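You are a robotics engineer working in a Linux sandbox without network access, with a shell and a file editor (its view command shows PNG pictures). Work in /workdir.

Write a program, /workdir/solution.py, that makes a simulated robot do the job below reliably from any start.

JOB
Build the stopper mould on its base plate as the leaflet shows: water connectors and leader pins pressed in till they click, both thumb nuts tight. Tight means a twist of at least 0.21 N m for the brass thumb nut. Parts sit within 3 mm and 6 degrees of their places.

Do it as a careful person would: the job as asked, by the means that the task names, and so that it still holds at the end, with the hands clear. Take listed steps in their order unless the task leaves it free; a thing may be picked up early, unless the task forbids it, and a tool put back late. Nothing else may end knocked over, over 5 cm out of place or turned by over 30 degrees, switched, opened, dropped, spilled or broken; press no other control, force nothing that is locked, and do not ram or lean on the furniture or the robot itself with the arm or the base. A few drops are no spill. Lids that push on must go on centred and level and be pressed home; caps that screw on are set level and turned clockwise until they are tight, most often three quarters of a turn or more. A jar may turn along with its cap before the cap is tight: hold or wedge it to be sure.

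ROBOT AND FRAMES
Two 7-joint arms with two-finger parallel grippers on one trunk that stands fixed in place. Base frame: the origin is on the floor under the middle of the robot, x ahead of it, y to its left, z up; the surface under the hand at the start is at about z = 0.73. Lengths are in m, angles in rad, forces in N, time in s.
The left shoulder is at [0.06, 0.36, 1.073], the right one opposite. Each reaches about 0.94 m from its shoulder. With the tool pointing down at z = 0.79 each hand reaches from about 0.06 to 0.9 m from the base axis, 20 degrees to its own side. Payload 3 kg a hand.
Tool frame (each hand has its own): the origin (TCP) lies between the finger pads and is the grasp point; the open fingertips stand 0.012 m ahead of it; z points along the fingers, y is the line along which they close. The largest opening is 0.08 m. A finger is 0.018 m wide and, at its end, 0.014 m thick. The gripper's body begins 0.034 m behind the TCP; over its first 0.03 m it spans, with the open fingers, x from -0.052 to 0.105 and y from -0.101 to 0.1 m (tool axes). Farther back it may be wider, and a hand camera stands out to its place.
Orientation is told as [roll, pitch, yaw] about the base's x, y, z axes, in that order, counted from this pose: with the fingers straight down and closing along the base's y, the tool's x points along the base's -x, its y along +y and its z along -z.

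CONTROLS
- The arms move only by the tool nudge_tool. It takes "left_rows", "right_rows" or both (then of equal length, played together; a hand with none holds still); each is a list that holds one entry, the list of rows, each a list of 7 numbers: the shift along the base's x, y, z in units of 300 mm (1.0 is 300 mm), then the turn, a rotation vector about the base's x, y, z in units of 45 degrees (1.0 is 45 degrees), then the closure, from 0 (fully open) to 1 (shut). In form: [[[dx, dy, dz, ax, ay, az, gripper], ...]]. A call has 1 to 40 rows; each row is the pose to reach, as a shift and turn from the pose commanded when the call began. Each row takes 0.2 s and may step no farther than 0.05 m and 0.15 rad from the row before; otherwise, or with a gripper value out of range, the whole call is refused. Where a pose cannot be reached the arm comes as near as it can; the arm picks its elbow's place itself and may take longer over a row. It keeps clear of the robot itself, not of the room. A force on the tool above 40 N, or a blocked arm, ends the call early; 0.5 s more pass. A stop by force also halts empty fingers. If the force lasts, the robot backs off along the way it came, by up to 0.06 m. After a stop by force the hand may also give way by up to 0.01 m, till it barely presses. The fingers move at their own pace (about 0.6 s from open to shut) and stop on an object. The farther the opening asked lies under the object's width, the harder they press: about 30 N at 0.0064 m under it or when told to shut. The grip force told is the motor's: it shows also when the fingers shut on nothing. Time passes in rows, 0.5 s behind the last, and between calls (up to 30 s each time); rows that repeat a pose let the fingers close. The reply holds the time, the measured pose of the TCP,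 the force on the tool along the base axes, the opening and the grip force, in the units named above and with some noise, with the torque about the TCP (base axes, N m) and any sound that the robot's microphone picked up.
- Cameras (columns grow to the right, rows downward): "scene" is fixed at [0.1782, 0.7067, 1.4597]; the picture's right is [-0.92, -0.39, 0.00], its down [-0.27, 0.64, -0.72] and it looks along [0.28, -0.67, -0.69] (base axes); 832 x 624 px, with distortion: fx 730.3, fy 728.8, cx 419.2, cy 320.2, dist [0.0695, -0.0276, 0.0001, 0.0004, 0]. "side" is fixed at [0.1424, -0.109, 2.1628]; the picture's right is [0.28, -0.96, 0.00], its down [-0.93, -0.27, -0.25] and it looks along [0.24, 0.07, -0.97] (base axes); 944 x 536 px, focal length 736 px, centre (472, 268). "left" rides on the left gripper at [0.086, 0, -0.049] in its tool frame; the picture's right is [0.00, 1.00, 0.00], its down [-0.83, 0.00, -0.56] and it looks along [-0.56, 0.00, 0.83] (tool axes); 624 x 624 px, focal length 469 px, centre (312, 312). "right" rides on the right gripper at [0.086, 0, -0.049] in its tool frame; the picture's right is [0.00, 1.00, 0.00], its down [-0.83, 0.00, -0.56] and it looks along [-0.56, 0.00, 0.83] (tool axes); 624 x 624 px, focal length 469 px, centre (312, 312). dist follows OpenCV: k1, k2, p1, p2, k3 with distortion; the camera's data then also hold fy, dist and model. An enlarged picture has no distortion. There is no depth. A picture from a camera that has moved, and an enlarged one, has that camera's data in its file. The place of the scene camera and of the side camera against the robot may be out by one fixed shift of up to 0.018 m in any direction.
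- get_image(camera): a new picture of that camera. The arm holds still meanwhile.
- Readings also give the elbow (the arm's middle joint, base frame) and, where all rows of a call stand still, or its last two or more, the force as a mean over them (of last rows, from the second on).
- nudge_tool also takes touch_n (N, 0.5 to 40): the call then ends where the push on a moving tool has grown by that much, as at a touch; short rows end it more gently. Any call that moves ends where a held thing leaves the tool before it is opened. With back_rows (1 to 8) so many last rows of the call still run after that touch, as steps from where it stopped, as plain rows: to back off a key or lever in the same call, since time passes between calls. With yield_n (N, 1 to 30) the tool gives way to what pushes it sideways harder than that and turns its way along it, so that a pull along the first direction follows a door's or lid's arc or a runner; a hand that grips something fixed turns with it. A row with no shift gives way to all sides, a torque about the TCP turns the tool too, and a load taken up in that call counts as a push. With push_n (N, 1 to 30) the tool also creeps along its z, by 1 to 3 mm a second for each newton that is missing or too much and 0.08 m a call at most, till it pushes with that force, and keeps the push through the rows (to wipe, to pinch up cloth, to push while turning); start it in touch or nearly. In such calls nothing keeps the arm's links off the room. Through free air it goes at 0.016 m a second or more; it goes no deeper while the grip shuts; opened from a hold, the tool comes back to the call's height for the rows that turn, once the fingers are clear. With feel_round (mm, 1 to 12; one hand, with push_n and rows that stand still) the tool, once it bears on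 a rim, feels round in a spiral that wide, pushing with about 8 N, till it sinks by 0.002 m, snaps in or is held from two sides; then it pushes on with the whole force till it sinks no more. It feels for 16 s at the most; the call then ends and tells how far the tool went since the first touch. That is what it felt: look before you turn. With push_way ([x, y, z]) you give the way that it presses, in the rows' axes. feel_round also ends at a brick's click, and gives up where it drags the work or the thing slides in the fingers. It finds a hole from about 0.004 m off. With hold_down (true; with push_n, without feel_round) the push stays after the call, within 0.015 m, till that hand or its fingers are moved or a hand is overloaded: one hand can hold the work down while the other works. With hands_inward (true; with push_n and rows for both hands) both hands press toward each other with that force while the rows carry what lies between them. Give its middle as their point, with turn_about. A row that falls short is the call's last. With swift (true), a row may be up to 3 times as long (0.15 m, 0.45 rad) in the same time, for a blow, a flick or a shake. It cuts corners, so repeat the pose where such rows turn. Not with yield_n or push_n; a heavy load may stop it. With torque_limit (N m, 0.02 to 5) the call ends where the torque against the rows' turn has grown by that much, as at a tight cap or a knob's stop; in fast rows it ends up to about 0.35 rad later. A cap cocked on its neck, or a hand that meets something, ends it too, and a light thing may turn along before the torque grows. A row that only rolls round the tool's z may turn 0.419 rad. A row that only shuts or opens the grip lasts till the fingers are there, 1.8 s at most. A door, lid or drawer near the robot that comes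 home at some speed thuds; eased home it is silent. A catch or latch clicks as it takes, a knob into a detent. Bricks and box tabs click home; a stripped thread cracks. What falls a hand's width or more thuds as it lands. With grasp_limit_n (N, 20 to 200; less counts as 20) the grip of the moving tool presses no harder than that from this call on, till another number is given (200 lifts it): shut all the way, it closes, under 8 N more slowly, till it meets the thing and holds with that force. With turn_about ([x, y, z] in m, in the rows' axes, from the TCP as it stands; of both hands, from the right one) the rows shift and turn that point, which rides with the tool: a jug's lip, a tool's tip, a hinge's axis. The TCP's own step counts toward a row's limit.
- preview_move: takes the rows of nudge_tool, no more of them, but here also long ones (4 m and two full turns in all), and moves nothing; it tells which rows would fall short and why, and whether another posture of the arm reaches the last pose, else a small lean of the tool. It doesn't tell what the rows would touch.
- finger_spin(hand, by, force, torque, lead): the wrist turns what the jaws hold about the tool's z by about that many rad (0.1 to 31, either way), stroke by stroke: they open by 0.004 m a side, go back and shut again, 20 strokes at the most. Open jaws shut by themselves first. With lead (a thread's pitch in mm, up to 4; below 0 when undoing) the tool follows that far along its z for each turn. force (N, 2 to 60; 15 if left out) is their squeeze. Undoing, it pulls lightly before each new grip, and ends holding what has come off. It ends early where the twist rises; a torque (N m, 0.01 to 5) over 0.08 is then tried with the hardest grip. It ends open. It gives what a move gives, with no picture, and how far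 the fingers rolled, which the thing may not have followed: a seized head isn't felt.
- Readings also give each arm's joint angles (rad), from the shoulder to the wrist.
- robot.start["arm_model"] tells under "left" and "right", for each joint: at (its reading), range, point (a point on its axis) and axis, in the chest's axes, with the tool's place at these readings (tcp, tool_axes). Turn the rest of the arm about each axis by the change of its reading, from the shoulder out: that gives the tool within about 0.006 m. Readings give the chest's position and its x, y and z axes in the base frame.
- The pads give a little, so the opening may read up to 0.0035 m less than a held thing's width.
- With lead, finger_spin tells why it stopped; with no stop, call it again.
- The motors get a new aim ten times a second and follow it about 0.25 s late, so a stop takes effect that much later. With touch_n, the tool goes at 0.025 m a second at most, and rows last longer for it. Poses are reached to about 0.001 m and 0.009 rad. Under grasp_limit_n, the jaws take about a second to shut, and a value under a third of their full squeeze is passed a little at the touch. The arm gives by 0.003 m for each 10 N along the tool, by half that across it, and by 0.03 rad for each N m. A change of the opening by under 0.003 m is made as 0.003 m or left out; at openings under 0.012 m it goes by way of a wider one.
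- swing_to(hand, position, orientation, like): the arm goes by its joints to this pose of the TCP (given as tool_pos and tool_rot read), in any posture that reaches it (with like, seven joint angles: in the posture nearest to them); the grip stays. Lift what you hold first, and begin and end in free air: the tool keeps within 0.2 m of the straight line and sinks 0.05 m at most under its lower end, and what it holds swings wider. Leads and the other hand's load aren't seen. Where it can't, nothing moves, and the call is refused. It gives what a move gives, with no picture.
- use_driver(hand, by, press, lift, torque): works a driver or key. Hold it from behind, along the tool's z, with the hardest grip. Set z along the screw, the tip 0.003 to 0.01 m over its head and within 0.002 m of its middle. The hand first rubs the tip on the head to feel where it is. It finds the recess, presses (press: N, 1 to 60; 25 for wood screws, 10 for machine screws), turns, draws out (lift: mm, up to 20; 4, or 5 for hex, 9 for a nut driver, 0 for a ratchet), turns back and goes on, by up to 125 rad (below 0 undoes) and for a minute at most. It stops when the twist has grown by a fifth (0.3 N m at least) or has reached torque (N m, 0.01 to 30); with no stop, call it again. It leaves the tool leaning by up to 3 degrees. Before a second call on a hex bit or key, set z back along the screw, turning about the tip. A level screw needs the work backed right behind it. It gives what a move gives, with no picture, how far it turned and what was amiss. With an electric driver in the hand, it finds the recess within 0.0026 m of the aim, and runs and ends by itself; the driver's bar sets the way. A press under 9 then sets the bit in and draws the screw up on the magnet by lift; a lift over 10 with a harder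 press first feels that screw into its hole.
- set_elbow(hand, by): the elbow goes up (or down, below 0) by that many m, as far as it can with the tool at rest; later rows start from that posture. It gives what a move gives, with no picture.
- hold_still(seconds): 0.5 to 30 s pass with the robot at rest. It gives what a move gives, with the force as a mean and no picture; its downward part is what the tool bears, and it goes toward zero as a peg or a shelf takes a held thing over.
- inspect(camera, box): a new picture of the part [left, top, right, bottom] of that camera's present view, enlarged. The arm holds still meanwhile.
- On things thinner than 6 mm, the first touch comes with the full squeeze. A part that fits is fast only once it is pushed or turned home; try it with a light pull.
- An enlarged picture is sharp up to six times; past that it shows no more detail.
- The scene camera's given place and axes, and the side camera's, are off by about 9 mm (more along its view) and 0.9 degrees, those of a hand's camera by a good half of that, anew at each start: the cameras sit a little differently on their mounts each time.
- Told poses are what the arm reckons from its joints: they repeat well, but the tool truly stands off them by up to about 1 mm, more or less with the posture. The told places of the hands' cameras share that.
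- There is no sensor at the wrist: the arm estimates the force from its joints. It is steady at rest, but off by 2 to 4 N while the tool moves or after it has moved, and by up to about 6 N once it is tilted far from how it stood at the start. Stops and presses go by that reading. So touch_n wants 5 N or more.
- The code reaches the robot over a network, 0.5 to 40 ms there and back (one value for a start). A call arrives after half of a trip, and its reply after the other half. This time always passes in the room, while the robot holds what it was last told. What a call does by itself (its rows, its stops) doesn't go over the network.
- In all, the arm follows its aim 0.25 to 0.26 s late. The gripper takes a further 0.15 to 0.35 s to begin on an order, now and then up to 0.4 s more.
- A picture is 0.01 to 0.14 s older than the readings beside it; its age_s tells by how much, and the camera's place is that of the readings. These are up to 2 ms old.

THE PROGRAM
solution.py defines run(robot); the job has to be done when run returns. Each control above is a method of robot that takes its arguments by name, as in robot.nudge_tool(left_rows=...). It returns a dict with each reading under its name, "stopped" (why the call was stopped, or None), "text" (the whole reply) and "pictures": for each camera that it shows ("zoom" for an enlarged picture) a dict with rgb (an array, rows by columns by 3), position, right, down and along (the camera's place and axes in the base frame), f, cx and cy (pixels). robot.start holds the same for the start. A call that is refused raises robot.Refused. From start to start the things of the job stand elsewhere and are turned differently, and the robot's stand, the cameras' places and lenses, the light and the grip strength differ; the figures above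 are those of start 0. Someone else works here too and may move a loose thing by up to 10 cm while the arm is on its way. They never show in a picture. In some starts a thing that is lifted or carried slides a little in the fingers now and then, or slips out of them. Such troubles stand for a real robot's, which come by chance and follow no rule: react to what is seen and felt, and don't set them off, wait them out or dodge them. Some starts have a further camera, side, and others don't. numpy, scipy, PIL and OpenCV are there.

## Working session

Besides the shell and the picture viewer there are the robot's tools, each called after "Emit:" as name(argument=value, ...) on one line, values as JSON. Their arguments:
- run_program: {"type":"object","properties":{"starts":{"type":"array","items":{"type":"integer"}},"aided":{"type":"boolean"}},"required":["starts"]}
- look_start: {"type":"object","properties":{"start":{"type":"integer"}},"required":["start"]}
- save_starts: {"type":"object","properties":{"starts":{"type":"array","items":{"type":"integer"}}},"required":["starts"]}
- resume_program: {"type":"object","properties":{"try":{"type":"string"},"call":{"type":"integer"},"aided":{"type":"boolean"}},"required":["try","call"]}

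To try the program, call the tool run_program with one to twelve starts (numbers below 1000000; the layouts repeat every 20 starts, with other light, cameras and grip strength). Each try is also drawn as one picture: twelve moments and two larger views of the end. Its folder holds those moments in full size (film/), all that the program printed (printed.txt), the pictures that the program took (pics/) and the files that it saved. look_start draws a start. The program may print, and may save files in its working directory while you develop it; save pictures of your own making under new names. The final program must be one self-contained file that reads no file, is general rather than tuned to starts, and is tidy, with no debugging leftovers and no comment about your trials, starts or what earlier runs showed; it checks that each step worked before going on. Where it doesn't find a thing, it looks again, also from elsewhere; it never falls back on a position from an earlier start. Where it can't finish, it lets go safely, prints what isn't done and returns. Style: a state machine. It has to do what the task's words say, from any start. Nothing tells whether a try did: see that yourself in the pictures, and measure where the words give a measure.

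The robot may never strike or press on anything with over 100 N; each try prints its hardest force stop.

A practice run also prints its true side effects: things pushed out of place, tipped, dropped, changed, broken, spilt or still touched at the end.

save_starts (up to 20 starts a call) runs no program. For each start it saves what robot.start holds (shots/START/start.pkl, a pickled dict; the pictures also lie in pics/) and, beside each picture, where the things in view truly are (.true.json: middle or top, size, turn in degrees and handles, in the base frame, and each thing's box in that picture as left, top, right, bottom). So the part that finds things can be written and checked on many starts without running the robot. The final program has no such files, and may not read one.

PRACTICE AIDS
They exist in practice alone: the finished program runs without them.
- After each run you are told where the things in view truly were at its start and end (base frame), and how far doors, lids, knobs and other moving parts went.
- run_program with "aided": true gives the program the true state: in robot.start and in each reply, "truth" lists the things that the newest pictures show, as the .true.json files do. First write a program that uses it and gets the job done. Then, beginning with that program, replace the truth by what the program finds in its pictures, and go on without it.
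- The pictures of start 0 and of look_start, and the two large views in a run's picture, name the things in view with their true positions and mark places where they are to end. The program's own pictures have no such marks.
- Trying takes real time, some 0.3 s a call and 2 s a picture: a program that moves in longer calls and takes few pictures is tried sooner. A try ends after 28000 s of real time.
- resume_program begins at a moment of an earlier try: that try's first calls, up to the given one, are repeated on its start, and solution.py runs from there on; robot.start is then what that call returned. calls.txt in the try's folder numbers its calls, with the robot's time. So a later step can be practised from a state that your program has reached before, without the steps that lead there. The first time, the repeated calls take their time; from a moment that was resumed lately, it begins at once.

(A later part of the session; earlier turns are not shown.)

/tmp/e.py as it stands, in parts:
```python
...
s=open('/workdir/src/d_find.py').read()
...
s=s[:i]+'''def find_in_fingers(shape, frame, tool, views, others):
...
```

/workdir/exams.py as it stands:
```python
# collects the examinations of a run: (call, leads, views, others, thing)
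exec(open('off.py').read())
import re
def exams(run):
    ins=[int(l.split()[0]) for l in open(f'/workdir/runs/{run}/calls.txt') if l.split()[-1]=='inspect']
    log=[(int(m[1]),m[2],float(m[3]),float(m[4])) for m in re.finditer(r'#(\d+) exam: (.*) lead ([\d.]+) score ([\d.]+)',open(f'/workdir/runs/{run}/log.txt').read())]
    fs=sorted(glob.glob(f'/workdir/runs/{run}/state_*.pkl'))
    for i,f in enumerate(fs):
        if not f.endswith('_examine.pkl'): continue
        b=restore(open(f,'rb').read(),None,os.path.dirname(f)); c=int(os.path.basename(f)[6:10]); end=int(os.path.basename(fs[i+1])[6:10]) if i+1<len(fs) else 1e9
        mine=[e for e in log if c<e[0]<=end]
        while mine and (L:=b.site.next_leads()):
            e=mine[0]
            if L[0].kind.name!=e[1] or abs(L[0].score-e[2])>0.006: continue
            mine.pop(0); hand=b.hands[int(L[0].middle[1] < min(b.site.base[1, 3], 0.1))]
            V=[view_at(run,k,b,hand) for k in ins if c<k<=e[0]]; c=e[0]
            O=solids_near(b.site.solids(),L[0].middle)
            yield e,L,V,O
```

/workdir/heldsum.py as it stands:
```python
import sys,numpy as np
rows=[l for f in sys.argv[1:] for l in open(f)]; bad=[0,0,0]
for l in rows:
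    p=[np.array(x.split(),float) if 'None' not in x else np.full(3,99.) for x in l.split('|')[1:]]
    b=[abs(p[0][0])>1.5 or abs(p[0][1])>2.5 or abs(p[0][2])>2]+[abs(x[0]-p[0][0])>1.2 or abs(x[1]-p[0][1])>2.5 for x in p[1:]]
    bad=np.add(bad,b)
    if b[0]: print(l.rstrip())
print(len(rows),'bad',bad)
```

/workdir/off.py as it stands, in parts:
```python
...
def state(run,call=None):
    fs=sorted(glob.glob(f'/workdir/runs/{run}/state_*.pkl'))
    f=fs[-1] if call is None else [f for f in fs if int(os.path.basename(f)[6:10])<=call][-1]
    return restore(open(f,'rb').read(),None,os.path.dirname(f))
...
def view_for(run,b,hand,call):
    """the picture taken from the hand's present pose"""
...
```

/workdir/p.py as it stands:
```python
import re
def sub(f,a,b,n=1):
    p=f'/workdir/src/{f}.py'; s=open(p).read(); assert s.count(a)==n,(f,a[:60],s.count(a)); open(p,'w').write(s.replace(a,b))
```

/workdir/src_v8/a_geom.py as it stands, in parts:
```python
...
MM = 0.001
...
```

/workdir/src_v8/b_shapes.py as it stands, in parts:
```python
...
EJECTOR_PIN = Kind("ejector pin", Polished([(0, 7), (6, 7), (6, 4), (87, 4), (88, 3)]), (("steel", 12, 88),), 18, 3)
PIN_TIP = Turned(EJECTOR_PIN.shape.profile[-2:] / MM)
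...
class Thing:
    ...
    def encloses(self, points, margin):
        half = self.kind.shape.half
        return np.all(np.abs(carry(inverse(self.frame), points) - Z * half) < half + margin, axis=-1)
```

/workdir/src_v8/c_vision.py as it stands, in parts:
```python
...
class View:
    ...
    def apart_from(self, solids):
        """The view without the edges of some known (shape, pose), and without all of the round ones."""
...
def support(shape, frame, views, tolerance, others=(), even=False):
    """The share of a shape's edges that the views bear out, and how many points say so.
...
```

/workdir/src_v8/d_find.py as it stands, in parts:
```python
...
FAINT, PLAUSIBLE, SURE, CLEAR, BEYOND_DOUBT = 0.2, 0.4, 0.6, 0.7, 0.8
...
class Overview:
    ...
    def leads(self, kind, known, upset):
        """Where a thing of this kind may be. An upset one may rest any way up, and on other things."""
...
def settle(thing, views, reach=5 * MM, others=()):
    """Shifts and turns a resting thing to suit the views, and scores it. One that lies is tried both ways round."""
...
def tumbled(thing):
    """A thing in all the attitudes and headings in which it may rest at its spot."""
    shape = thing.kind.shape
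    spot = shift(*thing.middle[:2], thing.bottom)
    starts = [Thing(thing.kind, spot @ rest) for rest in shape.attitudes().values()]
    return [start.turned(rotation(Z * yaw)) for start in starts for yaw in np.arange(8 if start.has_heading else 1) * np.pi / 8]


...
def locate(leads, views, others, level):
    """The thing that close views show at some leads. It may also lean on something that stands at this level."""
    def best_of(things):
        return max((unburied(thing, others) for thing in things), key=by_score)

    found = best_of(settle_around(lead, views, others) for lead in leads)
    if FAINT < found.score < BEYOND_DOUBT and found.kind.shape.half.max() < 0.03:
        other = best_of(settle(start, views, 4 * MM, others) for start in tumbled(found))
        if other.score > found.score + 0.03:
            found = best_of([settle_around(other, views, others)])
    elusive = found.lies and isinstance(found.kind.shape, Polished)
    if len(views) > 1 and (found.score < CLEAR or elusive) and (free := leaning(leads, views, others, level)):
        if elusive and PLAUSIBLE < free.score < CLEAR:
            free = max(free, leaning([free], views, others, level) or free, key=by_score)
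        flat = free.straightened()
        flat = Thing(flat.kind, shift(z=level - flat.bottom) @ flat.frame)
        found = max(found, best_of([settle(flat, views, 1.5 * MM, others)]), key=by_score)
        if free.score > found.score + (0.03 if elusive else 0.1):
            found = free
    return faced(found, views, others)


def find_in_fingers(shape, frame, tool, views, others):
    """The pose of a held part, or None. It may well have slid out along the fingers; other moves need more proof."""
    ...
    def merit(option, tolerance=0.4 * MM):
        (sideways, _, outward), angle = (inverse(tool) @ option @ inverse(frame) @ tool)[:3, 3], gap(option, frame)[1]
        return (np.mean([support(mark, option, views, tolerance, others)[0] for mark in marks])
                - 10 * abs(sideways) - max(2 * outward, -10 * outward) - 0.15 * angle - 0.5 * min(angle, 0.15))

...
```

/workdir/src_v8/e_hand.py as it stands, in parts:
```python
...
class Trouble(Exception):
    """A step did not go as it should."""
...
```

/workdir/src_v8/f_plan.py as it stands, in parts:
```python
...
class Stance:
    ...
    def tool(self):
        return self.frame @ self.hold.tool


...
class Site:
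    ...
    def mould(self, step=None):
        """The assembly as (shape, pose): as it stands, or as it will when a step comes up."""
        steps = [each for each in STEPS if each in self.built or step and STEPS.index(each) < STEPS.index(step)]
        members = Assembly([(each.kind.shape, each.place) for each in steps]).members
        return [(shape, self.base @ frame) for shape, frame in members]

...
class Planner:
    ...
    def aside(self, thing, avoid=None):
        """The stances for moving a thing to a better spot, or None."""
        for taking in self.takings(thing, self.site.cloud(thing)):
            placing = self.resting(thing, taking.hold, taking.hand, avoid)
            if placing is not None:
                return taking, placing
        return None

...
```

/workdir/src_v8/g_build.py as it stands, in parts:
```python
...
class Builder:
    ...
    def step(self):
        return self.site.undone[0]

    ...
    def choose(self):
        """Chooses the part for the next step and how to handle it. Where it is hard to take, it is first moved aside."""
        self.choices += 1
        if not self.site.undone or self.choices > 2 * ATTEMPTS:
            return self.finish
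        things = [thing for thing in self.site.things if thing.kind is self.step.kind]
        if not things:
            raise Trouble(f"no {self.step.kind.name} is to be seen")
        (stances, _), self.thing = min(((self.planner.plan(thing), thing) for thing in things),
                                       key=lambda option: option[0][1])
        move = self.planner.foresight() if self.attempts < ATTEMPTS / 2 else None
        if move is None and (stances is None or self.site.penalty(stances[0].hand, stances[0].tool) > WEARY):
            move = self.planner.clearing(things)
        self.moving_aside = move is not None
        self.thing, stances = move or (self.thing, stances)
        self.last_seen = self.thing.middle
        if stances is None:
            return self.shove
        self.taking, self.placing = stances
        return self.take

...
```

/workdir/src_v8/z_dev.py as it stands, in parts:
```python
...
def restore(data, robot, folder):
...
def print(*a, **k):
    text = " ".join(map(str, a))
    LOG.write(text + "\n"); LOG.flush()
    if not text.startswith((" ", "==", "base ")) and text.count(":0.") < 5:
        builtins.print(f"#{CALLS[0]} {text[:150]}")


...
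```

```bash
cd /workdir && cat src/f_plan.py
```

```text
# ---------------------------------------------------------------- planning

LEANS = np.array([0, 15, -15, -22, 30, -30, 45]) * DEG
FINGER_ROOM = 4 * MM
TIP_ROOM = 2.7 * MM
LEAST_ROOM = np.array([3, 0.5]) * MM
CRUISE = 0.2
BARE_LIFT, SAFE_FROM_EDGE = 6 * MM, 0.1
SHOVE_GAP, SHOVE_STEP, SHOVE_EASE = 3 * MM, 10 * MM, 0.95
ARM_BASE = Turned([(0, 105), (500, 105)])
PLATFORM_EDGE = Block((50, 1000, 75))


@dataclass(eq=False)
class Hold:
    """A way to hold a part: the tool's pose in the part's frame, the width between the pads,
    and the slack that each open finger leaves."""

    tool: np.ndarray
    width: float
    cost: float = 0.0
    slack: float = FINGER_ROOM

    @property
    def opening(self):
        return min(self.width + 2 * self.slack, WIDEST)


@dataclass(eq=False)
class Stance:
    """A hand at a part: its hold, where the part then is, and the arm's posture."""

    hand: Hand
    hold: Hold
    frame: np.ndarray
    posture: np.ndarray
    cost: float

    @property
    def tool(self):
        return self.frame @ self.hold.tool


@dataclass(eq=False)
class Station:
    """A pose of a hand from which the bench was first seen, and that view."""

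    hand: Hand
    tool: np.ndarray
    view: View


def holds(thing, for_handover=False):
    """The ways to take a resting thing from above, cheapest first. Those for a handover leave its top free;
    others may take a lying thing askew or by its ends."""
    shape, frame, grip = thing.kind.shape, thing.straightened().frame, thing.kind.grip * MM
    surface = shape.surface()
    heights = carry(frame, surface)[:, 2]
    if thing.lies:
        centre = carry(frame, Z * (shape.height - grip - FINGERTIP if for_handover else shape.height / 2))
        depth = min(FINGERTIP, centre[2] - heights.min() - TIP_ROOM)
        yaw, leans = heading(frame, 2), LEANS
        ways = [(0, x, -x / 6) for x in (0, -4, -8, -12, -17)] if for_handover else [
            (turn + skew, x, abs(x) / 5 + abs(skew) / 10 + (turn % 180 != 0))
            for turn in range(0, 360, 90 if shape.height < WIDEST else 180) for skew in range(-30, 31, 10)
            for x in ((0, 3, -3, 6, -6) if turn % 180 else (0, 6, -6, 12, -12, 19, -19, 29, -29, 38, -38))]
    else:
        centre, depth = np.r_[thing.middle[:2], heights.max() - grip / 2], grip / 2
        yaw, leans = heading(frame), LEANS[:-1]
        ways = [(0, 0, 0)] if isinstance(shape, Turned) else [
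            (turn, x, abs(x) / 12) for turn, half in zip((0, 90), shape.half) for x in (0, 12, -12, 25, -25, 40, -40)
            if abs(x) * MM < 0.65 * half]
    tilted = isinstance(shape, Block) and gap(frame, thing.frame)[1] > 4 * DEG
    lifts = np.arange(0, grip - 4 * MM, 2.5 * MM) if tilted else [0.0]
    found = []
    for (turn, x, cost), lean, lift in itertools.product(ways, leans, lifts):
        rise = lift + 9 * MM * abs(np.sin(lean)) - depth * (1 - np.cos(lean))
        tool = (inverse(frame) @ shift(*centre) @ spin(Z, yaw + turn * DEG)
                @ tool_down((x * MM, 0, rise), 0, lean) @ shift(z=depth - FINGERTIP))
        between = carry(inverse(tool), surface)
        between = between[between[:, 2] < FINGERTIP]
        inner, outer = (between[np.abs(between[:, 0]) < reach * MM, 1] for reach in (7, 11))
        if len(inner) and np.ptp(outer) - np.ptp(inner) < 3 * MM and np.ptp(outer) < WIDEST - 2 * FINGER_ROOM:
            tool = tool @ shift(y=(outer.max() + outer.min()) / 2)
            cost += lift / MM + np.arccos(min(-(thing.frame @ tool)[2, 2], 1)) / (12 * DEG)
            found += [Hold(tool, np.ptp(outer), cost), Hold(tool, np.ptp(outer), cost + 3, FINGER_ROOM / 2)]
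    return sorted(found, key=lambda hold: hold.cost)


def shoves(thing, way):
    """The ways to set shut fingers behind a thing so as to push it along a way, cheapest first."""
    surface, across = carry(thing.frame, thing.kind.shape.surface()), np.cross(Z, way)
    fingers = hand_boxes(0)[len(BODY_BOXES):]

    def touch(tool):
        """How far the fingers go till they meet the thing."""
        ends = (carry(inverse(tool), surface)[:, None, None] - fingers) / (way @ tool[:3, :3] + 1e-9)
        enter, leave = ends.min(axis=2).max(axis=2), ends.max(axis=2).min(axis=2)
        return enter[enter < leave].min(initial=np.inf)

    heights = np.arange(surface[:, 2].min() + TIP_ROOM, surface[:, 2].max() - 3 * MM, max(np.ptp(surface[:, 2]) / 6, 3 * MM))
    ways = [(abs(side) * 3 + abs(lean) / (25 * DEG) + (turn % 3 > 0) + rank / 2, side, lean, turn, height)
            for side in (0, 0.5, -0.5, 1, -1) for lean in LEANS for turn in range(12) for rank, height in enumerate(heights)]
    for cost, side, lean, turn, height in sorted(ways):
        tool = tool_down(thing.middle + across * side * np.ptp(surface @ across) / 2, np.arctan2(*way[1::-1]) + turn * np.pi / 6, lean)
        tool = shift(z=height - lowest_corners(tool, 0)[1]) @ tool
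        reach, overhangs = touch(tool), tool[:3, 2] @ way < -0.4
        if touch(shift(z=3 * MM) @ tool) < reach + 6 * MM:
            yield Hold(inverse(thing.frame) @ shift(*way * (reach - SHOVE_GAP * (not overhangs))) @ tool, 0.0, cost, 0.0)


def twins(kind, frame):
    """The poses in which a resting part would look the same."""
    thing = Thing(kind, frame)
    if thing.lies:
        return [frame, thing.turned(rotation(Z * np.pi)).frame] if kind.shape.reversible else [frame]
    count = 2 if isinstance(kind.shape, Block) else 18
    return [frame @ spin(Z, 2 * np.pi * i / count) for i in range(count)]


def room(tool, opening, cloud):
    """How far the hand's body and its fingers keep from a cloud of points."""
    boxes = hand_boxes(opening).astype(np.float32)
    local = carry(inverse(tool), cloud).astype(np.float32)
    local = local[np.all((local > [-0.08, -0.12, -0.3]) & (local < [0.13, 0.12, 0.03]), axis=1)]
    beyond = np.maximum(np.abs(local[:, None] - boxes.mean(axis=1)) - np.ptp(boxes, axis=1) / 2, 0)
    distances = np.sqrt(np.einsum("pbk,pbk->pb", beyond, beyond).min(axis=0, initial=1))
    return distances[:len(BODY_BOXES)].min(), distances[len(BODY_BOXES):].min()


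def meeting_turn(kind, giving, taking):
    """The turn about a part's axis that gives a second hand's hold most room beside the first, or None."""
    giver = np.vstack([Block((high - low) / MM).surface() + (low + high) / 2 - Z * abs(high - low) / 2
                       for low, high in np.sort(hand_boxes(giving.width), axis=1)])
    giver = carry(giving.tool, giver)
    turns = [spin(Z, angle * DEG) for angle in range(0, 360, 180 if isinstance(kind.shape, Block) else 90)]
    rooms = np.array([room(turn @ taking.tool, taking.opening, giver) for turn in turns])
    merits = np.where((rooms > [6 * MM, MM]).all(axis=1), rooms[:, 0], 0)
    return turns[merits.argmax()] if merits.any() else None


class Site:
    """What is known of the bench: the assembly, the loose things and the clutter."""

    def __init__(self, base):
        self.base = base
        self.level = base[2, 3] - BASE_PLATE.shape.height
        self.slab = Thing(BASE_PLATE, base @ Assembly.SLAB[1])
        self.built, self.things, self.leads, self.blanks, self.phantoms = [], [], [], [], []
        self.clutter = np.zeros((0, 3))
        self.setbacks, self.stations = [], []
        self.area = None

    @property
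    def assembly(self):
        return Assembly([(step.kind.shape, step.place) for step in self.built])

    def mould(self, step=None):
        """The assembly as (shape, pose): as it stands, or as it will when a step comes up."""
        steps = [each for each in STEPS if each in self.built or step and STEPS.index(each) < STEPS.index(step)]
        members = Assembly([(each.kind.shape, each.place) for each in steps]).members
        return [(shape, self.base @ frame) for shape, frame in members]

    def solids(self, *without, step=None):
        """Everything whose shape is known, as (shape, pose)."""
        return self.mould(step) + [(thing.kind.shape, thing.frame) for thing in self.things if thing not in without]

    @property
    def undone(self):
        return [step for step in STEPS if step not in self.built]

    def step_for(self, kind):
        return next(step for step in self.undone if step.kind is kind)

    @property
    def known(self):
        """Everything whose place is known, as things."""
        posts = [Thing(Kind("post", shape), self.base @ frame) for shape, frame in Assembly.POSTS]
        return [self.slab, *posts, *(Thing(step.kind, self.base @ step.place) for step in self.built), *self.things]

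    def lacks(self, kind):
        """How many things of a kind are not accounted for."""
        return kind.count - sum(each.kind is kind for each in (*self.built, *self.things))

    @property
    def missing(self):
        return [kind for kind in PARTS if self.lacks(kind)]

    def wants(self, thing):
        """Whether a thing is one of the missing ones, and not a known one seen as something else."""
        return self.lacks(thing.kind) > 0 and not any(
            other.encloses(thing.middle, 2 * MM) or other.kind is thing.kind and thing.encloses(other.middle, 2 * MM)
            for other in self.known + [phantom for phantom in self.phantoms if phantom.kind is thing.kind])

    def trust(self, thing):
        """How far a sighting counts: less where it lies under what the first survey found to be clutter."""
        over = self.clutter[self.clutter[:, 2] > thing.top + 10 * MM, :2]
        return 0.6 if self.area is not None and np.any(np.linalg.norm(over - thing.middle[:2], axis=1) < 6 * MM) else 1.0

    def admit(self, thing):
        if self.wants(thing):
            self.things.append(thing)
            self.clutter = self.clutter[~thing.encloses(self.clutter, 16 * MM)]

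    def doubt(self, thing):
        """Makes a thing a lead, the first to be followed up."""
        self.things.remove(thing)
        self.leads.append(Thing(thing.kind, thing.frame, 1.0))

    def update(self, views, upset, earlier=()):
        """Takes in wide views. What they no longer bear out, and where missing things may be, become leads.
        Given earlier views from the same places, missing things are looked for where something has changed."""
        for thing in [thing for thing in self.things if thing.kind in PARTS]:
            others = solids_near(self.solids(thing), thing.middle)
            corners = carry(thing.frame, thing.kind.shape.corners(0))
            clear = nearest_views([view for view in views if view.shows(corners, others).mean() > 0.7], thing.middle)
            if clear and graded(thing.kind, thing.frame, clear, others).score < PLAUSIBLE:
                self.doubt(thing)
        if not self.missing:
            return
        fresh = [view.since(before) for view, before in zip(views, earlier)] or views
        overview = Overview([view.apart_from(self.solids()) for view in fresh] if upset else fresh, self.level, self.area)
        dev_masks(overview.views)  # DEV
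        kinds = [kind for kind in (*PARTS, PIN_RACK, LONG_RACK) if self.lacks(kind)]
        blocks = [lead for kind in kinds if isinstance(kind.shape, Block)
                  for lead in overview.leads(kind, self.known, upset and kind in PARTS)]
        for lead in sorted(blocks, key=by_score, reverse=True):
            if lead.score > (SURE if not upset or lead.kind not in PARTS else 1):
                self.admit(lead)
        for rack, pocket in itertools.product([thing for thing in self.things if thing.kind is PIN_RACK], PIN_POCKETS):
            pin = settle(Thing(EJECTOR_PIN, rack.frame @ pocket), views, 2 * MM, [(rack.kind.shape, rack.frame)])
            if pin.score > PLAUSIBLE:
                self.admit(pin)
            elif pin.score > FAINT:
                self.leads.append(Thing(EJECTOR_PIN, pin.frame, SURE))
        self.leads += blocks + [lead for kind in kinds if isinstance(kind.shape, Turned) and self.lacks(kind)
                                for lead in overview.leads(kind, self.known, upset)]

    def next_leads(self):
        """Takes the likeliest lead off the list, with the others at that spot. Spots that drew a blank come later."""
        self.leads = sorted((lead for lead in self.leads if self.wants(lead)),
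                            key=lambda lead: -lead.score * self.trust(lead) * 0.6 ** sum(map(lead.matches, self.blanks)))
        same = [lead for lead in self.leads if lead.matches(self.leads[0])]
        self.leads = [lead for lead in self.leads if lead not in same]
        return same[:3]

    def base_in(self, view, step, frame):
        """The base plate's pose as one view has it; the step's part at its pose is in the way."""
        ways = freedoms([(X, MM), (Y, MM), (Z, 0.5 * MM)], [(Z, 0.003)])
        return fit(self.assembly, self.base, [view], ways, 2 * MM, [(step.kind.shape, frame)],
                   carry(self.base, step.place[:3, 3]))

    def seating(self, step, view):
        """The step's part as a view shows it on its guides, and its height above its place."""
        shape = step.kind.shape
        base = self.base_in(view, step, self.base @ step.place)
        others = [(member, base @ frame) for member, frame in self.assembly.members]
        seat = base @ step.place

        def merit(frame):
            return support(shape, frame, [view], 0.5 * MM, others)[0] - 0.05 * (frame[2, 3] - seat[2, 3] > 2 * MM)

        ways = freedoms([(X, 0.3 * MM), (Y, 0.3 * MM), (Z, MM)], [(X, 0.02), (Y, 0.02), (Z, 0.01)])
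        found = max((fit(shape, seat @ shift(z=rise * MM), [view], ways, 2 * MM, others)
                     for rise in range(0, int(step.mouth - step.z) + 3, 3)), key=merit)
        dev_view("check", view, [(shape, found)], f"score {merit(found):.2f} shift {(found[:3, 3] - seat[:3, 3]) * 1e3} tilt {gap(found, seat)[1] / DEG:.1f} base {(seat - self.base @ step.place)[:3, 3] * 1e3}", others)  # DEV
        frame = faced(Thing(step.kind, found), [view], others).frame
        return Thing(step.kind, self.base @ inverse(base) @ frame, merit(frame)), found[2, 3] - seat[2, 3]

    def add_clutter(self, points):
        """Takes in points seen on other things, with the columns under them."""
        cell = 8 * MM
        columns = [points[points[:, 2] > self.level + drop] - Z * drop for drop in np.arange(0, 0.1, cell)]
        self.clutter = np.unique(np.rint(np.vstack([self.clutter, *columns]) / cell), axis=0) * cell

    @contextlib.contextmanager
    def risking(self, hand, tool):
        """Notes a hand's pose as a setback, unless what is done there goes well."""
        self.setbacks.append((hand, tool))
        yield
        self.setbacks.pop()

    def penalty(self, hand, tool):
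        """What speaks against a hand's pose, after troubles at that spot."""
        gaps = [gap(tool, failed) for each, failed in self.setbacks if each is hand]
        return sum(1.5 + 3 * (angle < 0.25) for distance, angle in gaps if distance < 0.03)

    def cloud(self, *without, step=None):
        solids = self.solids(*without, step=step)
< truncated lines 292-338 >
... in np.argsort(-merits):
                if space[i] > 0.01 and len(chosen) < 4 and all(np.linalg.norm(spots[i] - spots[k]) > 0.05 for k in chosen):
                    chosen.append(i)
            options += [(merits[i], shift(*spots[i], self.level) @ turned) for i in chosen]
        return [frame for _, frame in sorted(options, key=lambda option: -option[0])]


class Planner:
    """Chooses hands, holds and postures that keep clear of everything on the site."""

    def __init__(self, site, hands):
        self.site, self.hands, self.accessible = site, hands, []
        self.body = np.vstack([carry(shift(*hand.arm.points[0, :2], 0.7), ARM_BASE.surface()[::15]) for hand in hands]
                              + [carry(shift(0.1, 0, 0.7), PLATFORM_EDGE.surface()[::9])])

    def is_clear(self, tool, opening, cloud):
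        """Whether the hand keeps off the bench and off a cloud of points."""
        return (np.all(lowest_corners(tool, opening) - self.site.level > LEAST_ROOM)
                and np.all(room(tool, opening, cloud) > LEAST_ROOM))

    def stances(self, kind, hold, frame, cloud, rises=(0.0,), alike=True, arm_room=0.015):
        """For each hand the best stance at a part, if need be some way above its pose."""
        cloud = np.vstack([cloud, self.body])
        cloud = cloud[np.linalg.norm(cloud[:, :2] - frame[:2, 3], axis=1) < 0.24]
        best = {}
        for twin in twins(kind, frame) if alike else [frame]:
            rise = next((rise for rise in rises if self.is_clear(shift(z=rise) @ twin @ hold.tool, hold.opening, cloud)), None)
            if rise is None:
                continue
            tool = shift(z=rise) @ twin @ hold.tool
            body, fingers = room(tool, hold.opening, cloud)
            cost = rise / (10 * MM) + 2 * max(1 - body / (15 * MM), 0) + 3 * max(1 - fingers / (5 * MM), 0)
            for hand in self.hands:
                if hand in best and best[hand].cost <= cost:
                    continue
                posture = hand.arm.solve(tool)
                if posture is None or hand.arm.room(posture, cloud) < arm_room:
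                    continue
                high = hand.arm.follow(raised(tool, self.site.level + CRUISE + 0.04), posture)
                if high is None:
                    continue
                total = cost + 2 * hand.arm.strain(posture) + 3 * hand.arm.crowds(high) + self.site.penalty(hand, tool)
                if hand not in best or total < best[hand].cost:
                    best[hand] = Stance(hand, hold, shift(z=rise) @ twin, posture, total)
        return best

    def placings(self, step, hold, cloud):
        """The stances that bring a part to its place, or so far onto its guides that it slides down them."""
        rises = np.arange(0, step.mouth - step.z - 6 if step.finish == "lay" else 0, 2) * MM
        return self.stances(step.kind, hold, self.site.base @ step.place, cloud, rises if len(rises) else (0.0,))

    def direct(self, thing, step, cloud):
        """The stances for taking an upright part and placing it with the same hand."""
        best, lowest = None, np.inf
        for hold in holds(thing):
            if hold.cost + 1.5 > lowest:
                break
            takings = self.stances(thing.kind, hold, thing.frame, cloud)
            placings = self.placings(step, hold, cloud) if takings else {}
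            for hand in takings.keys() & placings.keys():
                cost = hold.cost + takings[hand].cost + placings[hand].cost
                if cost < lowest:
                    best, lowest = (takings[hand], placings[hand]), cost
        return best, lowest

    def via_handover(self, thing, step, cloud):
        """The stances for taking a part with one hand and placing it with the other."""
        best, lowest, placings = None, np.inf, {}
        upright = [hold for hold in holds(Thing(thing.kind, pose())) if hold.tool[2, 2] < -0.999]
        for hold in holds(thing, True):
            if hold.cost + 1.5 > lowest:
                break
            for taking in self.stances(thing.kind, hold, thing.frame, cloud).values():
                other = next((other for other in upright if meeting_turn(thing.kind, hold, other) is not None), None)
                if other is not None and other not in placings:
                    placings[other] = self.placings(step, other, cloud)
                for placing in placings.get(other, {}).values():
                    cost = 1 + hold.cost + other.cost + taking.cost + placing.cost
                    if placing.hand is not taking.hand and cost < lowest:
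                        best, lowest = (taking, placing), cost
        return best, lowest

    def meeting(self, giver, giving, taker, taking):
        """The pose of a part at which two hands hold it with ease; their tools are given in its frame."""
        apart = unit(giving[:3, 2] - taking[:3, 2])
        options = []
        for roll in np.arange(12) * np.pi / 6:
            frame = (shift(0.45, 0, self.site.level + 0.28) @ spin(Y, roll)
                     @ pose(align(apart, -giver.sign * Y)) @ shift(*-giving[:3, 3]))
            tools = frame @ giving, frame @ taking
            postures = [hand.arm.solve(tool) if tool[2, 2] < 0.1 else None for hand, tool in zip((giver, taker), tools)]
            if all(posture is not None for posture in postures):
                options.append((giver.arm.strain(postures[0]) + taker.arm.strain(postures[1]), frame))
        if not options:
            raise Trouble("the hands cannot meet")
        return min(options, key=lambda option: option[0])[1]

    def plan(self, thing, without=None):
        """The stances for taking and for placing a thing when its turn comes, or None, and their cost."""
        step = self.site.step_for(thing.kind)
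        cloud = self.site.cloud(without or thing, step=step)
        return self.direct(thing, step, cloud) if thing.stands else self.via_handover(thing, step, cloud)

    def resting(self, thing, hold, hand, avoid=None):
        """The stance that sets a held thing down on a free spot where it is easy to take again."""
        cloud, options = self.site.cloud(thing), []
        for frame in self.site.free_spots(thing, avoid):
            stance = self.stances(thing.kind, hold, frame, cloud, (0.0, 2 * MM)).get(hand)
            again, cost = self.plan(Thing(thing.kind, frame), thing) if stance else (None, None)
            options += [(stance.cost + cost, stance)] if again else []
            if len(options) == 4:
                break
        return min(options, key=lambda option: option[0])[1] if options else None

    def off_edge(self, thing, stance):
        """The shift that takes a round part, barely lifted, away from the bench's edge as far as the way is clear."""
        shape, cloud = thing.kind.shape, np.vstack([self.site.cloud(thing), self.body])
        cloud = cloud[np.linalg.norm((cloud - thing.middle)[:, :2], axis=1) < 0.35]
        surface, others = carry(thing.frame, shape.surface()), cKDTree(cloud)
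        ahead = self.site.base[0, 3] - SAFE_FROM_EDGE - thing.middle[0] if isinstance(shape, Turned) else 0

        def is_free(way):
            tool = shift(*way) @ stance.tool
            posture = stance.hand.arm.follow(tool, stance.posture)
            return (others.query(surface + way)[0].min() > 8 * MM and min(room(tool, stance.hold.width, cloud)) > 8 * MM
                    and posture is not None and stance.hand.arm.room(posture, cloud) > 0.015)

        runs = [list(itertools.takewhile(is_free, np.outer(np.arange(0.01, ahead, 0.01), (1, slope, 0)) + Z * BARE_LIFT))
                for slope in (0, 0.5, -0.5, 1, -1)]
        longest = max(runs, key=len)
        return longest[-1] if len(longest) > 1 else np.zeros(3)

    def inward(self, thing, stance, moved):
        """A round part that drops near the bench's edge may roll off it, so it is kept low till it is beside the mould.

        Returns the tool's poses for that, after a first shift; none where the part is safe or the way is not clear."""
        site, hand, shape = self.site, stance.hand, thing.kind.shape
        middle, start = thing.middle + moved * [1, 1, 0], shift(*moved[:2]) @ stance.tool
        ahead, across = site.base[:2, 3] - middle[:2]
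        if isinstance(shape, Block) or ahead < 0.05 or site.slab.encloses(middle * [1, 1, 0] + Z * site.level, MM):
            return []
        side = hand.sign if abs(across) < 0.1 else -np.sign(across)
        way = np.array([ahead, across + side * max(abs(across), 0.24), 0])
        cloud = np.vstack([site.cloud(thing), self.body])
        cloud = cloud[np.linalg.norm((cloud - middle - way / 2)[:, :2], axis=1) < np.linalg.norm(way) / 2 + 0.15]
        swept = np.vstack([cloud - way * share for share in np.linspace(0, 1, 20)])
        under = swept[np.linalg.norm((swept - middle)[:, :2], axis=1) < shape.half.max() + 0.02, 2]
        for rise in np.arange(under.max(initial=site.level + 0.028) + 0.012 - site.level, 0.12, 0.01):
            tools = [shift(*way * share + Z * rise) @ start for share in (0, 0.5, 1)]
            if min(room(tools[0], stance.hold.width, swept)) > 0.012:
                postures = [hand.arm.follow(tool, stance.posture) for tool in tools]
                return tools[::2] if all(posture is not None and hand.arm.strain(posture) < 3 for posture in postures) else []
        return []

    def takings(self, thing, cloud):
        """A few of the best stances for taking a thing anyhow."""
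        found = []
        for hold in holds(thing):
            if len(found) >= 3 and hold.cost + 1 > found[2].cost + found[2].hold.cost:
                break
            found += self.stances(thing.kind, hold, thing.frame, cloud).values()
            found.sort(key=lambda stance: stance.cost + stance.hold.cost)
        return found[:3]

    def aside(self, thing, avoid=None):
        """The stances for moving a thing to a better spot, or None."""
        for taking in self.takings(thing, self.site.cloud(thing)):
            placing = self.resting(thing, taking.hold, taking.hand, avoid)
            if placing is not None:
                return taking, placing
        return None

    def shoving(self, thing):
        """The stance of shut fingers behind a thing, and the way to push it further into the open; or None.

        Clutter is mapped on the safe side, so next to the thing the fingers may feel their way into some of it."""
        site, best, highest = self.site, None, 0.02
        yaw = heading(thing.frame, 2 if isinstance(thing.kind.shape, Turned) else 0)
        cloud = np.vstack([site.cloud(thing), self.body])
        giving = np.zeros((len(cloud), 1))
        giving[:len(site.clutter), 0] = thing.encloses(site.clutter, 0.06)
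        near = np.linalg.norm((cloud - thing.middle)[:, :2], axis=1) < 0.35
        for give, turn in itertools.product(np.arange(4 if giving.any() else 1) * 6 * MM, range(16)):
            way = spin(Z, yaw + turn * np.pi / 8)[:3, 0]
            merits = site.gains(thing, way) * 0.9 ** ((turn % 4 > 0) + give / (1.5 * MM))
            options = self.pushes(thing, way, merits, (cloud - giving * way * give)[near], highest)
            for merit, stance, distance in itertools.islice(options, 8):
                if merit > highest:
                    best, highest = (stance, way * (distance + SHOVE_GAP)), merit
        return best

    def pushes(self, thing, way, merits, cloud, least):
        """Clear runs for pushing a thing along a way, as (merit, stance, distance). Each step has its merit."""
        for hold in shoves(thing, way) if merits.max() > least else ():
            worths = merits * SHOVE_EASE ** hold.cost
            if worths.max() < least:
                break
            tools = [shift(*way * SHOVE_STEP * i) @ thing.frame @ hold.tool for i in range(worths.argmax() + 1)]
            worths = worths[:len(list(itertools.takewhile(lambda tool: self.is_clear(tool, 0.0, cloud), tools)))]
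            if worths.max(initial=0) > least:
                for stance in self.stances(thing.kind, hold, thing.frame, cloud, alike=False, arm_room=0.0).values():
                    if stance.hand.arm.follow(tools[worths.argmax()], stance.posture) is not None:
                        yield worths.max() * SHOVE_EASE ** stance.cost, stance, worths.argmax() * SHOVE_STEP

    def tapping(self, thing, step):
        """The best stance from which shut fingers press on the high end of a plate cocked on its guides, or None."""
        shape, cloud = thing.kind.shape, self.site.cloud()
        spots = np.array([(x, y, 0) for x in np.linspace(-1, 1, 7) for y in (-1, 0, 1)]) * (shape.half - 9 * MM) + Z * shape.height
        heights = carry(thing.frame, spots)[:, 2]
        found = []
        for spot, height in itertools.compress(zip(spots, heights), heights > heights.mean()):
            for quarter, lean in itertools.product(range(4), LEANS[LEANS >= 0]):
                tool = tool_down(spot + Z * 9 * MM * np.sin(lean), quarter * np.pi / 2, lean) @ shift(z=-FINGERTIP)
                cost = (heights.max() - height) / MM + abs(spot[1]) / (10 * MM) + lean / (12 * DEG)
                found += self.stances(thing.kind, Hold(tool, 0.0, cost, 0.0), self.site.base @ step.place, cloud, alike=False).values()
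        return min(found, key=lambda stance: stance.cost + stance.hold.cost, default=None)

    def foresight(self):
        """A part that the growing mould would shut in, with the stances for moving it away; or None."""
        site = self.site
        parts = [thing for thing in site.things if thing.kind in PARTS]
        for thing in parts:
            step = site.step_for(thing.kind)
            if step is site.undone[0] or thing in self.accessible or not site.slab.encloses(thing.middle, 0.12):
                continue
            if self.takings(thing, site.cloud(*parts, step=step)):
                self.accessible.append(thing)
            elif stances := self.aside(thing):
                return thing, stances
        return None

    def clearing(self, things):
        """What to move first so that one of these things can be put in: itself, or a part in its way.

        Returns that thing and its stances, or None."""
        for thing in things:
            if stances := self.aside(thing):
                return thing, stances
        for thing in things:
            gaps = {other: np.linalg.norm(carry(other.frame, other.kind.shape.surface()) - thing.middle, axis=1).min()
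                    for other in self.site.things if other is not thing and other.kind in PARTS and other.kind is not EJECTOR_PIN}
            near = sorted((other for other in gaps if gaps[other] < 0.12), key=gaps.get)
            if near and (self.takings(thing, self.site.cloud(thing, *near)) or not self.shoving(thing)):
                for other in near:
                    if stances := self.aside(other, thing):
                        return other, stances
        return None
```

```bash
cd /workdir && (time (python3 heldtest.py 0 pins > /tmp/h0_old.txt 2>&1 & python3 heldtest.py 1 pins > /tmp/h1_old.txt 2>&1; wait)) 2>&1 | tail -3; python3 heldsum.py /tmp/h0_old.txt /tmp/h1_old.txt; sed -n 290,340p src/f_plan.py
```

```text
real	8m27.325s
user	16m38.619s
sys	0m1.010s
029_start46 226 ep |  -5.7   2.3   0.2 |  -5.5   2.1   0.1 |   1.7  -1.7  -0.5
032_start56 245 ep |  -5.5   3.2   0.2 |  -0.6   1.6   1.2 |  -4.5   1.8  -0.8
033_start18 435 ep |   1.6   2.1   1.0 |   1.6   2.1   1.0 |   1.6   2.1   1.0
139 bad [ 3 15 15]
    def cloud(self, *without, step=None):
        solids = self.solids(*without, step=step)
        return np.vstack([self.clutter] + [carry(frame, shape.surface()) for shape, frame in solids])

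    def cruise(self, start, end, hang=0.0):
        """The height at which the tool passes over everything between two poses."""
        cloud = self.cloud()
        a, way = start[:2, 3], end[:2, 3] - start[:2, 3]
        along = np.clip((cloud[:, :2] - a) @ way / (way @ way + 1e-9), 0, 1)
        near = np.linalg.norm(cloud[:, :2] - a - along[:, None] * way, axis=1) < 0.16
        return max(cloud[near, 2].max(initial=0) + 0.05 + hang, self.level + CRUISE)

    def gains(self, thing, way):
        """How much more in the open a thing would be after each step for which it can be pushed along a way."""
        surface, cloud = carry(thing.frame, thing.kind.shape.surface()), self.cloud(thing)
        cloud = cloud[cloud[:, 2] > surface[:, 2].min() + 3 * MM]
        wanted = np.interp(cloud[:, 2] - surface[:, 2].min(), (0.02, 0.05), (0.04, 0.12))
        clutter, others = cKDTree(self.clutter), [other for other in self.known if other is not thing]
        found, limits = [], None
        for moved in np.arange(17) * SHOVE_STEP:
            points, middle = surface + way * moved, thing.middle + way * moved
            margins = np.array([clutter.query(points)[0].min() - 4 * MM, middle[0] - self.base[0, 3] + 0.12,
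                                cv2.pointPolygonTest(self.area, middle[:2], True) + 0.03,
                                -sum(other.encloses(points, -1.5 * MM).sum() for other in others)])
            limits = np.minimum(margins, 0) - MM if limits is None else limits
            if np.any(margins < limits):
                break
            found.append(np.min(np.linalg.norm((cloud - middle)[:, :2], axis=1) / wanted, initial=1) - moved)
        return np.array(found) - found[0]

    def free_spots(self, thing, avoid=None):
        """Roomy poses among the parts for a thing, the best first, and if asked well away from another."""
        shape, straight = thing.kind.shape, thing.straightened().frame
        foot = np.r_[thing.middle[:2], carry(straight, shape.corners(0))[:, 2].min()]
        spots = np.array(list(itertools.product(*map(np.arange, self.area.min(axis=0), self.area.max(axis=0), (0.015, 0.015)))))
        limits = np.array([cv2.pointPolygonTest(self.area, spot, True) for spot in spots]) - shape.half.max() / 2
        if avoid is not None:
            limits = np.minimum(limits, np.linalg.norm(spots - avoid.middle[:2], axis=1) - 0.15)
        spots, limits = spots[limits > 0], limits[limits > 0]
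        taken = cKDTree(np.unique(self.cloud(thing)[:, :2].round(2), axis=0))
        options = []
        for yaw in np.arange(8 if thing.lies else 4 if thing.has_heading else 1) * np.pi / 4:
            turned = spin(Z, yaw) @ shift(*-foot) @ straight
            covered = np.unique(carry(turned, shape.surface())[:, :2].round(2), axis=0)
            space = np.minimum(taken.query(spots[:, None] + covered)[0].min(axis=1, initial=0.05), limits + 0.01)
            merits = (space - 0.06 * np.linalg.norm(spots - thing.middle[:2], axis=1)
                      - 0.12 * np.maximum(self.base[0, 3] - 0.05 - spots[:, 0], 0))
            chosen = []
            for i in np.argsort(-merits):
                if space[i] > 0.01 and len(chosen) < 4 and all(np.linalg.norm(spots[i] - spots[k]) > 0.05 for k in chosen):
                    chosen.append(i)
```

```bash
cd /workdir && cat > /tmp/e1.py <<'EOF'
exec(open('/workdir/p.py').read())
sub('d_find','''        return (np.mean([support(mark, option, views, tolerance, others)[0] for mark in marks])
                - 10 * abs(sideways)''','''        shares, counts = np.transpose([support(mark, option, views, tolerance, others) for mark in marks])
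        return (np.average(shares, weights=np.clip(counts / 20, 0.05, 1) ** 2)
                - 10 * abs(sideways)''')
sub('d_find','''    if FAINT < found.score < BEYOND_DOUBT and found.kind.shape.half.max() < 0.03:
        other = best_of(settle(start, views, 4 * MM, others) for start in tumbled(found))
''','''    if found.score < BEYOND_DOUBT and found.kind.shape.half.max() < 0.03:
        starts = tumbled(found if found.score > FAINT else leads[0])
        other = best_of(settle(start, views, 4 * MM, others) for start in starts)
''')
sub('f_plan','''    def lacks(self, kind):''','''    def on_base(self, point):
        """Whether a point is over the base plate."""
        return self.slab.encloses(np.r_[point[:2], self.level], MM)

    def lacks(self, kind):''')
sub('f_plan','''ahead < 0.05 or site.slab.encloses(middle * [1, 1, 0] + Z * site.level, MM):''','''ahead < 0.05 or site.on_base(middle):''')
sub('g_build','''            raise Trouble(f"no {self.step.kind.name} is to be seen")
''','''            raise Trouble(f"no {self.step.kind.name} is to be seen")
        things = [thing for thing in things if self.site.on_base(thing.middle)] or things
''')
sub('g_build','''        """Chooses the part for the next step and how to handle it. Where it is hard to take, it is first moved aside."""''',
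'''        """Chooses the part for the next step and how to handle it. One that fell on the base plate goes first,
        and one that is hard to take is first moved aside."""''')
EOF
python3 /tmp/e1.py; cat > /tmp/t1.py <<'EOF'
import sys,os
os.environ['OMP_NUM_THREADS']='1'; os.environ['OPENBLAS_NUM_THREADS']='1'
exec(open('/workdir/off.py').read())
cv2.setNumThreads(1); dev_view=lambda *a,**k:print('   ',a[3])
np.set_printoptions(precision=1,suppress=True,linewidth=190)
for f in sorted(glob.glob('/workdir/runs/036_start5/state_*_insert.pkl')):
    b=restore(open(f,'rb').read(),None,os.path.dirname(f)); h=b.carrier; call=int(os.path.basename(f)[6:10])
    if b.thing.kind is not EJECTOR_PIN: continue
    v=view_for('036_start5',b,h,call)
    if v is None: continue
    tall=[(s,fr) for s,fr in b.site.mould() if s.height>0.06]
    print(call, 'tip count', support(PIN_TIP,h.tool@b.held,[v],0.4*MM,tall))
    r=find_in_fingers(b.thing.kind.shape,h.tool@b.held,h.tool,[v],tall)
    if call>420: break
EOF
cat > /tmp/t2.py <<'EOF'
import sys,os
os.environ['OMP_NUM_THREADS']='1'; os.environ['OPENBLAS_NUM_THREADS']='1'
exec(open('/workdir/exams.py').read())
cv2.setNumThreads(1); dev_view=lambda *a,**k:None
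np.set_printoptions(precision=1,suppress=True,linewidth=190)
run='036_start2'; level=state(run).site.level
for e,L,V,O in exams(run):
    if e[0] in (226,256,249,303):
        t0=time.time(); t=locate(L,[v.apart_from(O) for v in V],O,level); print(e,[ (l.middle*1e3,round(l.score,2)) for l in L],'->',round(t.score,2),t.middle*1e3,t.frame[:3,2],round(time.time()-t0,1),flush=True)
    if e[0]>303: break
EOF
(time (python3 /tmp/t1.py > /tmp/t1.txt 2>&1 & python3 /tmp/t2.py > /tmp/t2.txt 2>&1; wait)) 2>&1 | tail -3; cat /tmp/t1.txt /tmp/t2.txt
```

```text
real	0m39.966s
user	0m52.931s
sys	0m0.448s
246 tip count (np.float64(0.0), 0)
    near 0.61 far 0.61 [0.4 0.2] shift [0.3 0.2 0.1] turn 0.2
303 tip count (np.float64(0.0), 0)
    near 0.63 far 0.63 [0.6 0.3] shift [0.6 0.2 0.2] turn 0.3
307 tip count (np.float64(0.0), 0)
    near 0.63 far 0.64 [1.5 0.5] shift [1.6 0.2 0.3] turn 0.7
311 tip count (np.float64(0.0), 0)
    near 0.66 far 0.67 [0.9 0. ] shift [ 0.3  0.1 -0. ] turn 0.2
315 tip count (np.float64(0.0), 0)
    near 0.72 far 0.72 [0.9 0.3] shift [0.8 0.2 0.2] turn 0.3
319 tip count (np.float64(0.0), 0)
    near 0.67 far 0.67 [0.3 0.1] shift [0.3 0.2 0. ] turn 0.1
323 tip count (np.float64(0.0), 0)
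    near 0.71 far 0.72 [0.7 0.3] shift [ 0.4 -0.4 -0.2] turn 0.3
327 tip count (np.float64(0.0), 0)
    near 0.67 far 0.68 [0.8 0.4] shift [ 0.9  0.1 -0. ] turn 0.6
356 tip count (np.float64(0.0), 0)
    near 0.64 far 0.64 [0.6 0.3] shift [ 0.4 -0.3  0.1] turn 0.3
360 tip count (np.float64(0.06967782865130029), 24)
    near 0.37 far 0.61 [4.5 3.6] shift [-0.1  0.6 -0.5] turn 0.4
364 tip count (np.float64(0.043805127911411924), 12)
    near 0.48 far 0.61 [2.7 0.1] shift [0.6 0.1 0. ] turn 0.2
368 tip count (np.float64(0.12089330120135207), 14)
    near 0.48 far 0.62 [3.2 0.7] shift [ 0.3 -0.2 -0.2] turn 0.2
372 tip count (np.float64(0.07411701007727238), 18)
    near 0.41 far 0.60 [2.8 0.3] shift [-0.6 -0.1 -0.2] turn 0.3
376 tip count (np.float64(0.12109479677235348), 14)
    near 0.49 far 0.64 [2.1 3.4] shift [ 1.   0.1 -0.2] turn 0.3
380 tip count (np.float64(0.026480769896232874), 18)
    near 0.53 far 0.69 [3.4 0.4] shift [-0.6 -0.8 -0.7] turn 0.4
388 tip count (np.float64(0.01659168302166154), 12)
    near 0.48 far 0.61 [2.4 0.5] shift [-0.3 -1.6 -0.1] turn 0.5
392 tip count (np.float64(0.03072935820019497), 12)
    near 0.51 far 0.64 [2.5 0.8] shift [ 0.9  0.2 -0.1] turn 0.4
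396 tip count (np.float64(0.04446149201251446), 10)
    near 0.58 far 0.69 [2.6 0.7] shift [ 0.9  0.1 -0.2] turn 0.3
400 tip count (np.float64(0.07779391364784254), 14)
    near 0.60 far 0.70 [2.8 0.7] shift [ 0.1 -0.  -0.2] turn 0.1
404 tip count (np.float64(0.04970579784843254), 10)
    near 0.55 far 0.65 [2.3 0.7] shift [ 0.6 -0.2 -0.2] turn 0.3
408 tip count (np.float64(0.05656286673029614), 9)
    near 0.62 far 0.72 [2.3 0.7] shift [ 0.7 -0.  -0.2] turn 0.3
412 tip count (np.float64(0.09723923566815193), 14)
    near 0.59 far 0.70 [2.5 0.7] shift [ 0.6  0.  -0.3] turn 0.3
447 tip count (np.float64(0.0), 0)
    near 0.62 far 0.62 [0.5 0.2] shift [-0.2  0.4 -0.2] turn 0.2
(226, 'red connector', 0.29, 0.06) [(array([560.7,   3.2, 754. ]), np.float64(0.29))] -> 0.8 [560.1   3.8 754. ] [-0.3 -1.   0. ] 2.2
(249, 'red connector', 0.23, 0.02) [(array([509.7, 567.9, 738. ]), np.float64(0.23))] -> 0.44 [503.7 560.2 738. ] [0. 1. 0.] 3.4
(256, 'red connector', 0.28, 0.06) [(array([560.4,   3. , 754. ]), np.float64(0.28))] -> 0.81 [560.1   3.6 754. ] [-0.3 -1.   0. ] 2.1
(303, 'red connector', 0.32, 0.04) [(array([505.9, 562.6, 738. ]), np.float64(0.32))] -> 0.43 [503.2 560.4 738. ] [-0.  1.  0.] 3.3
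```

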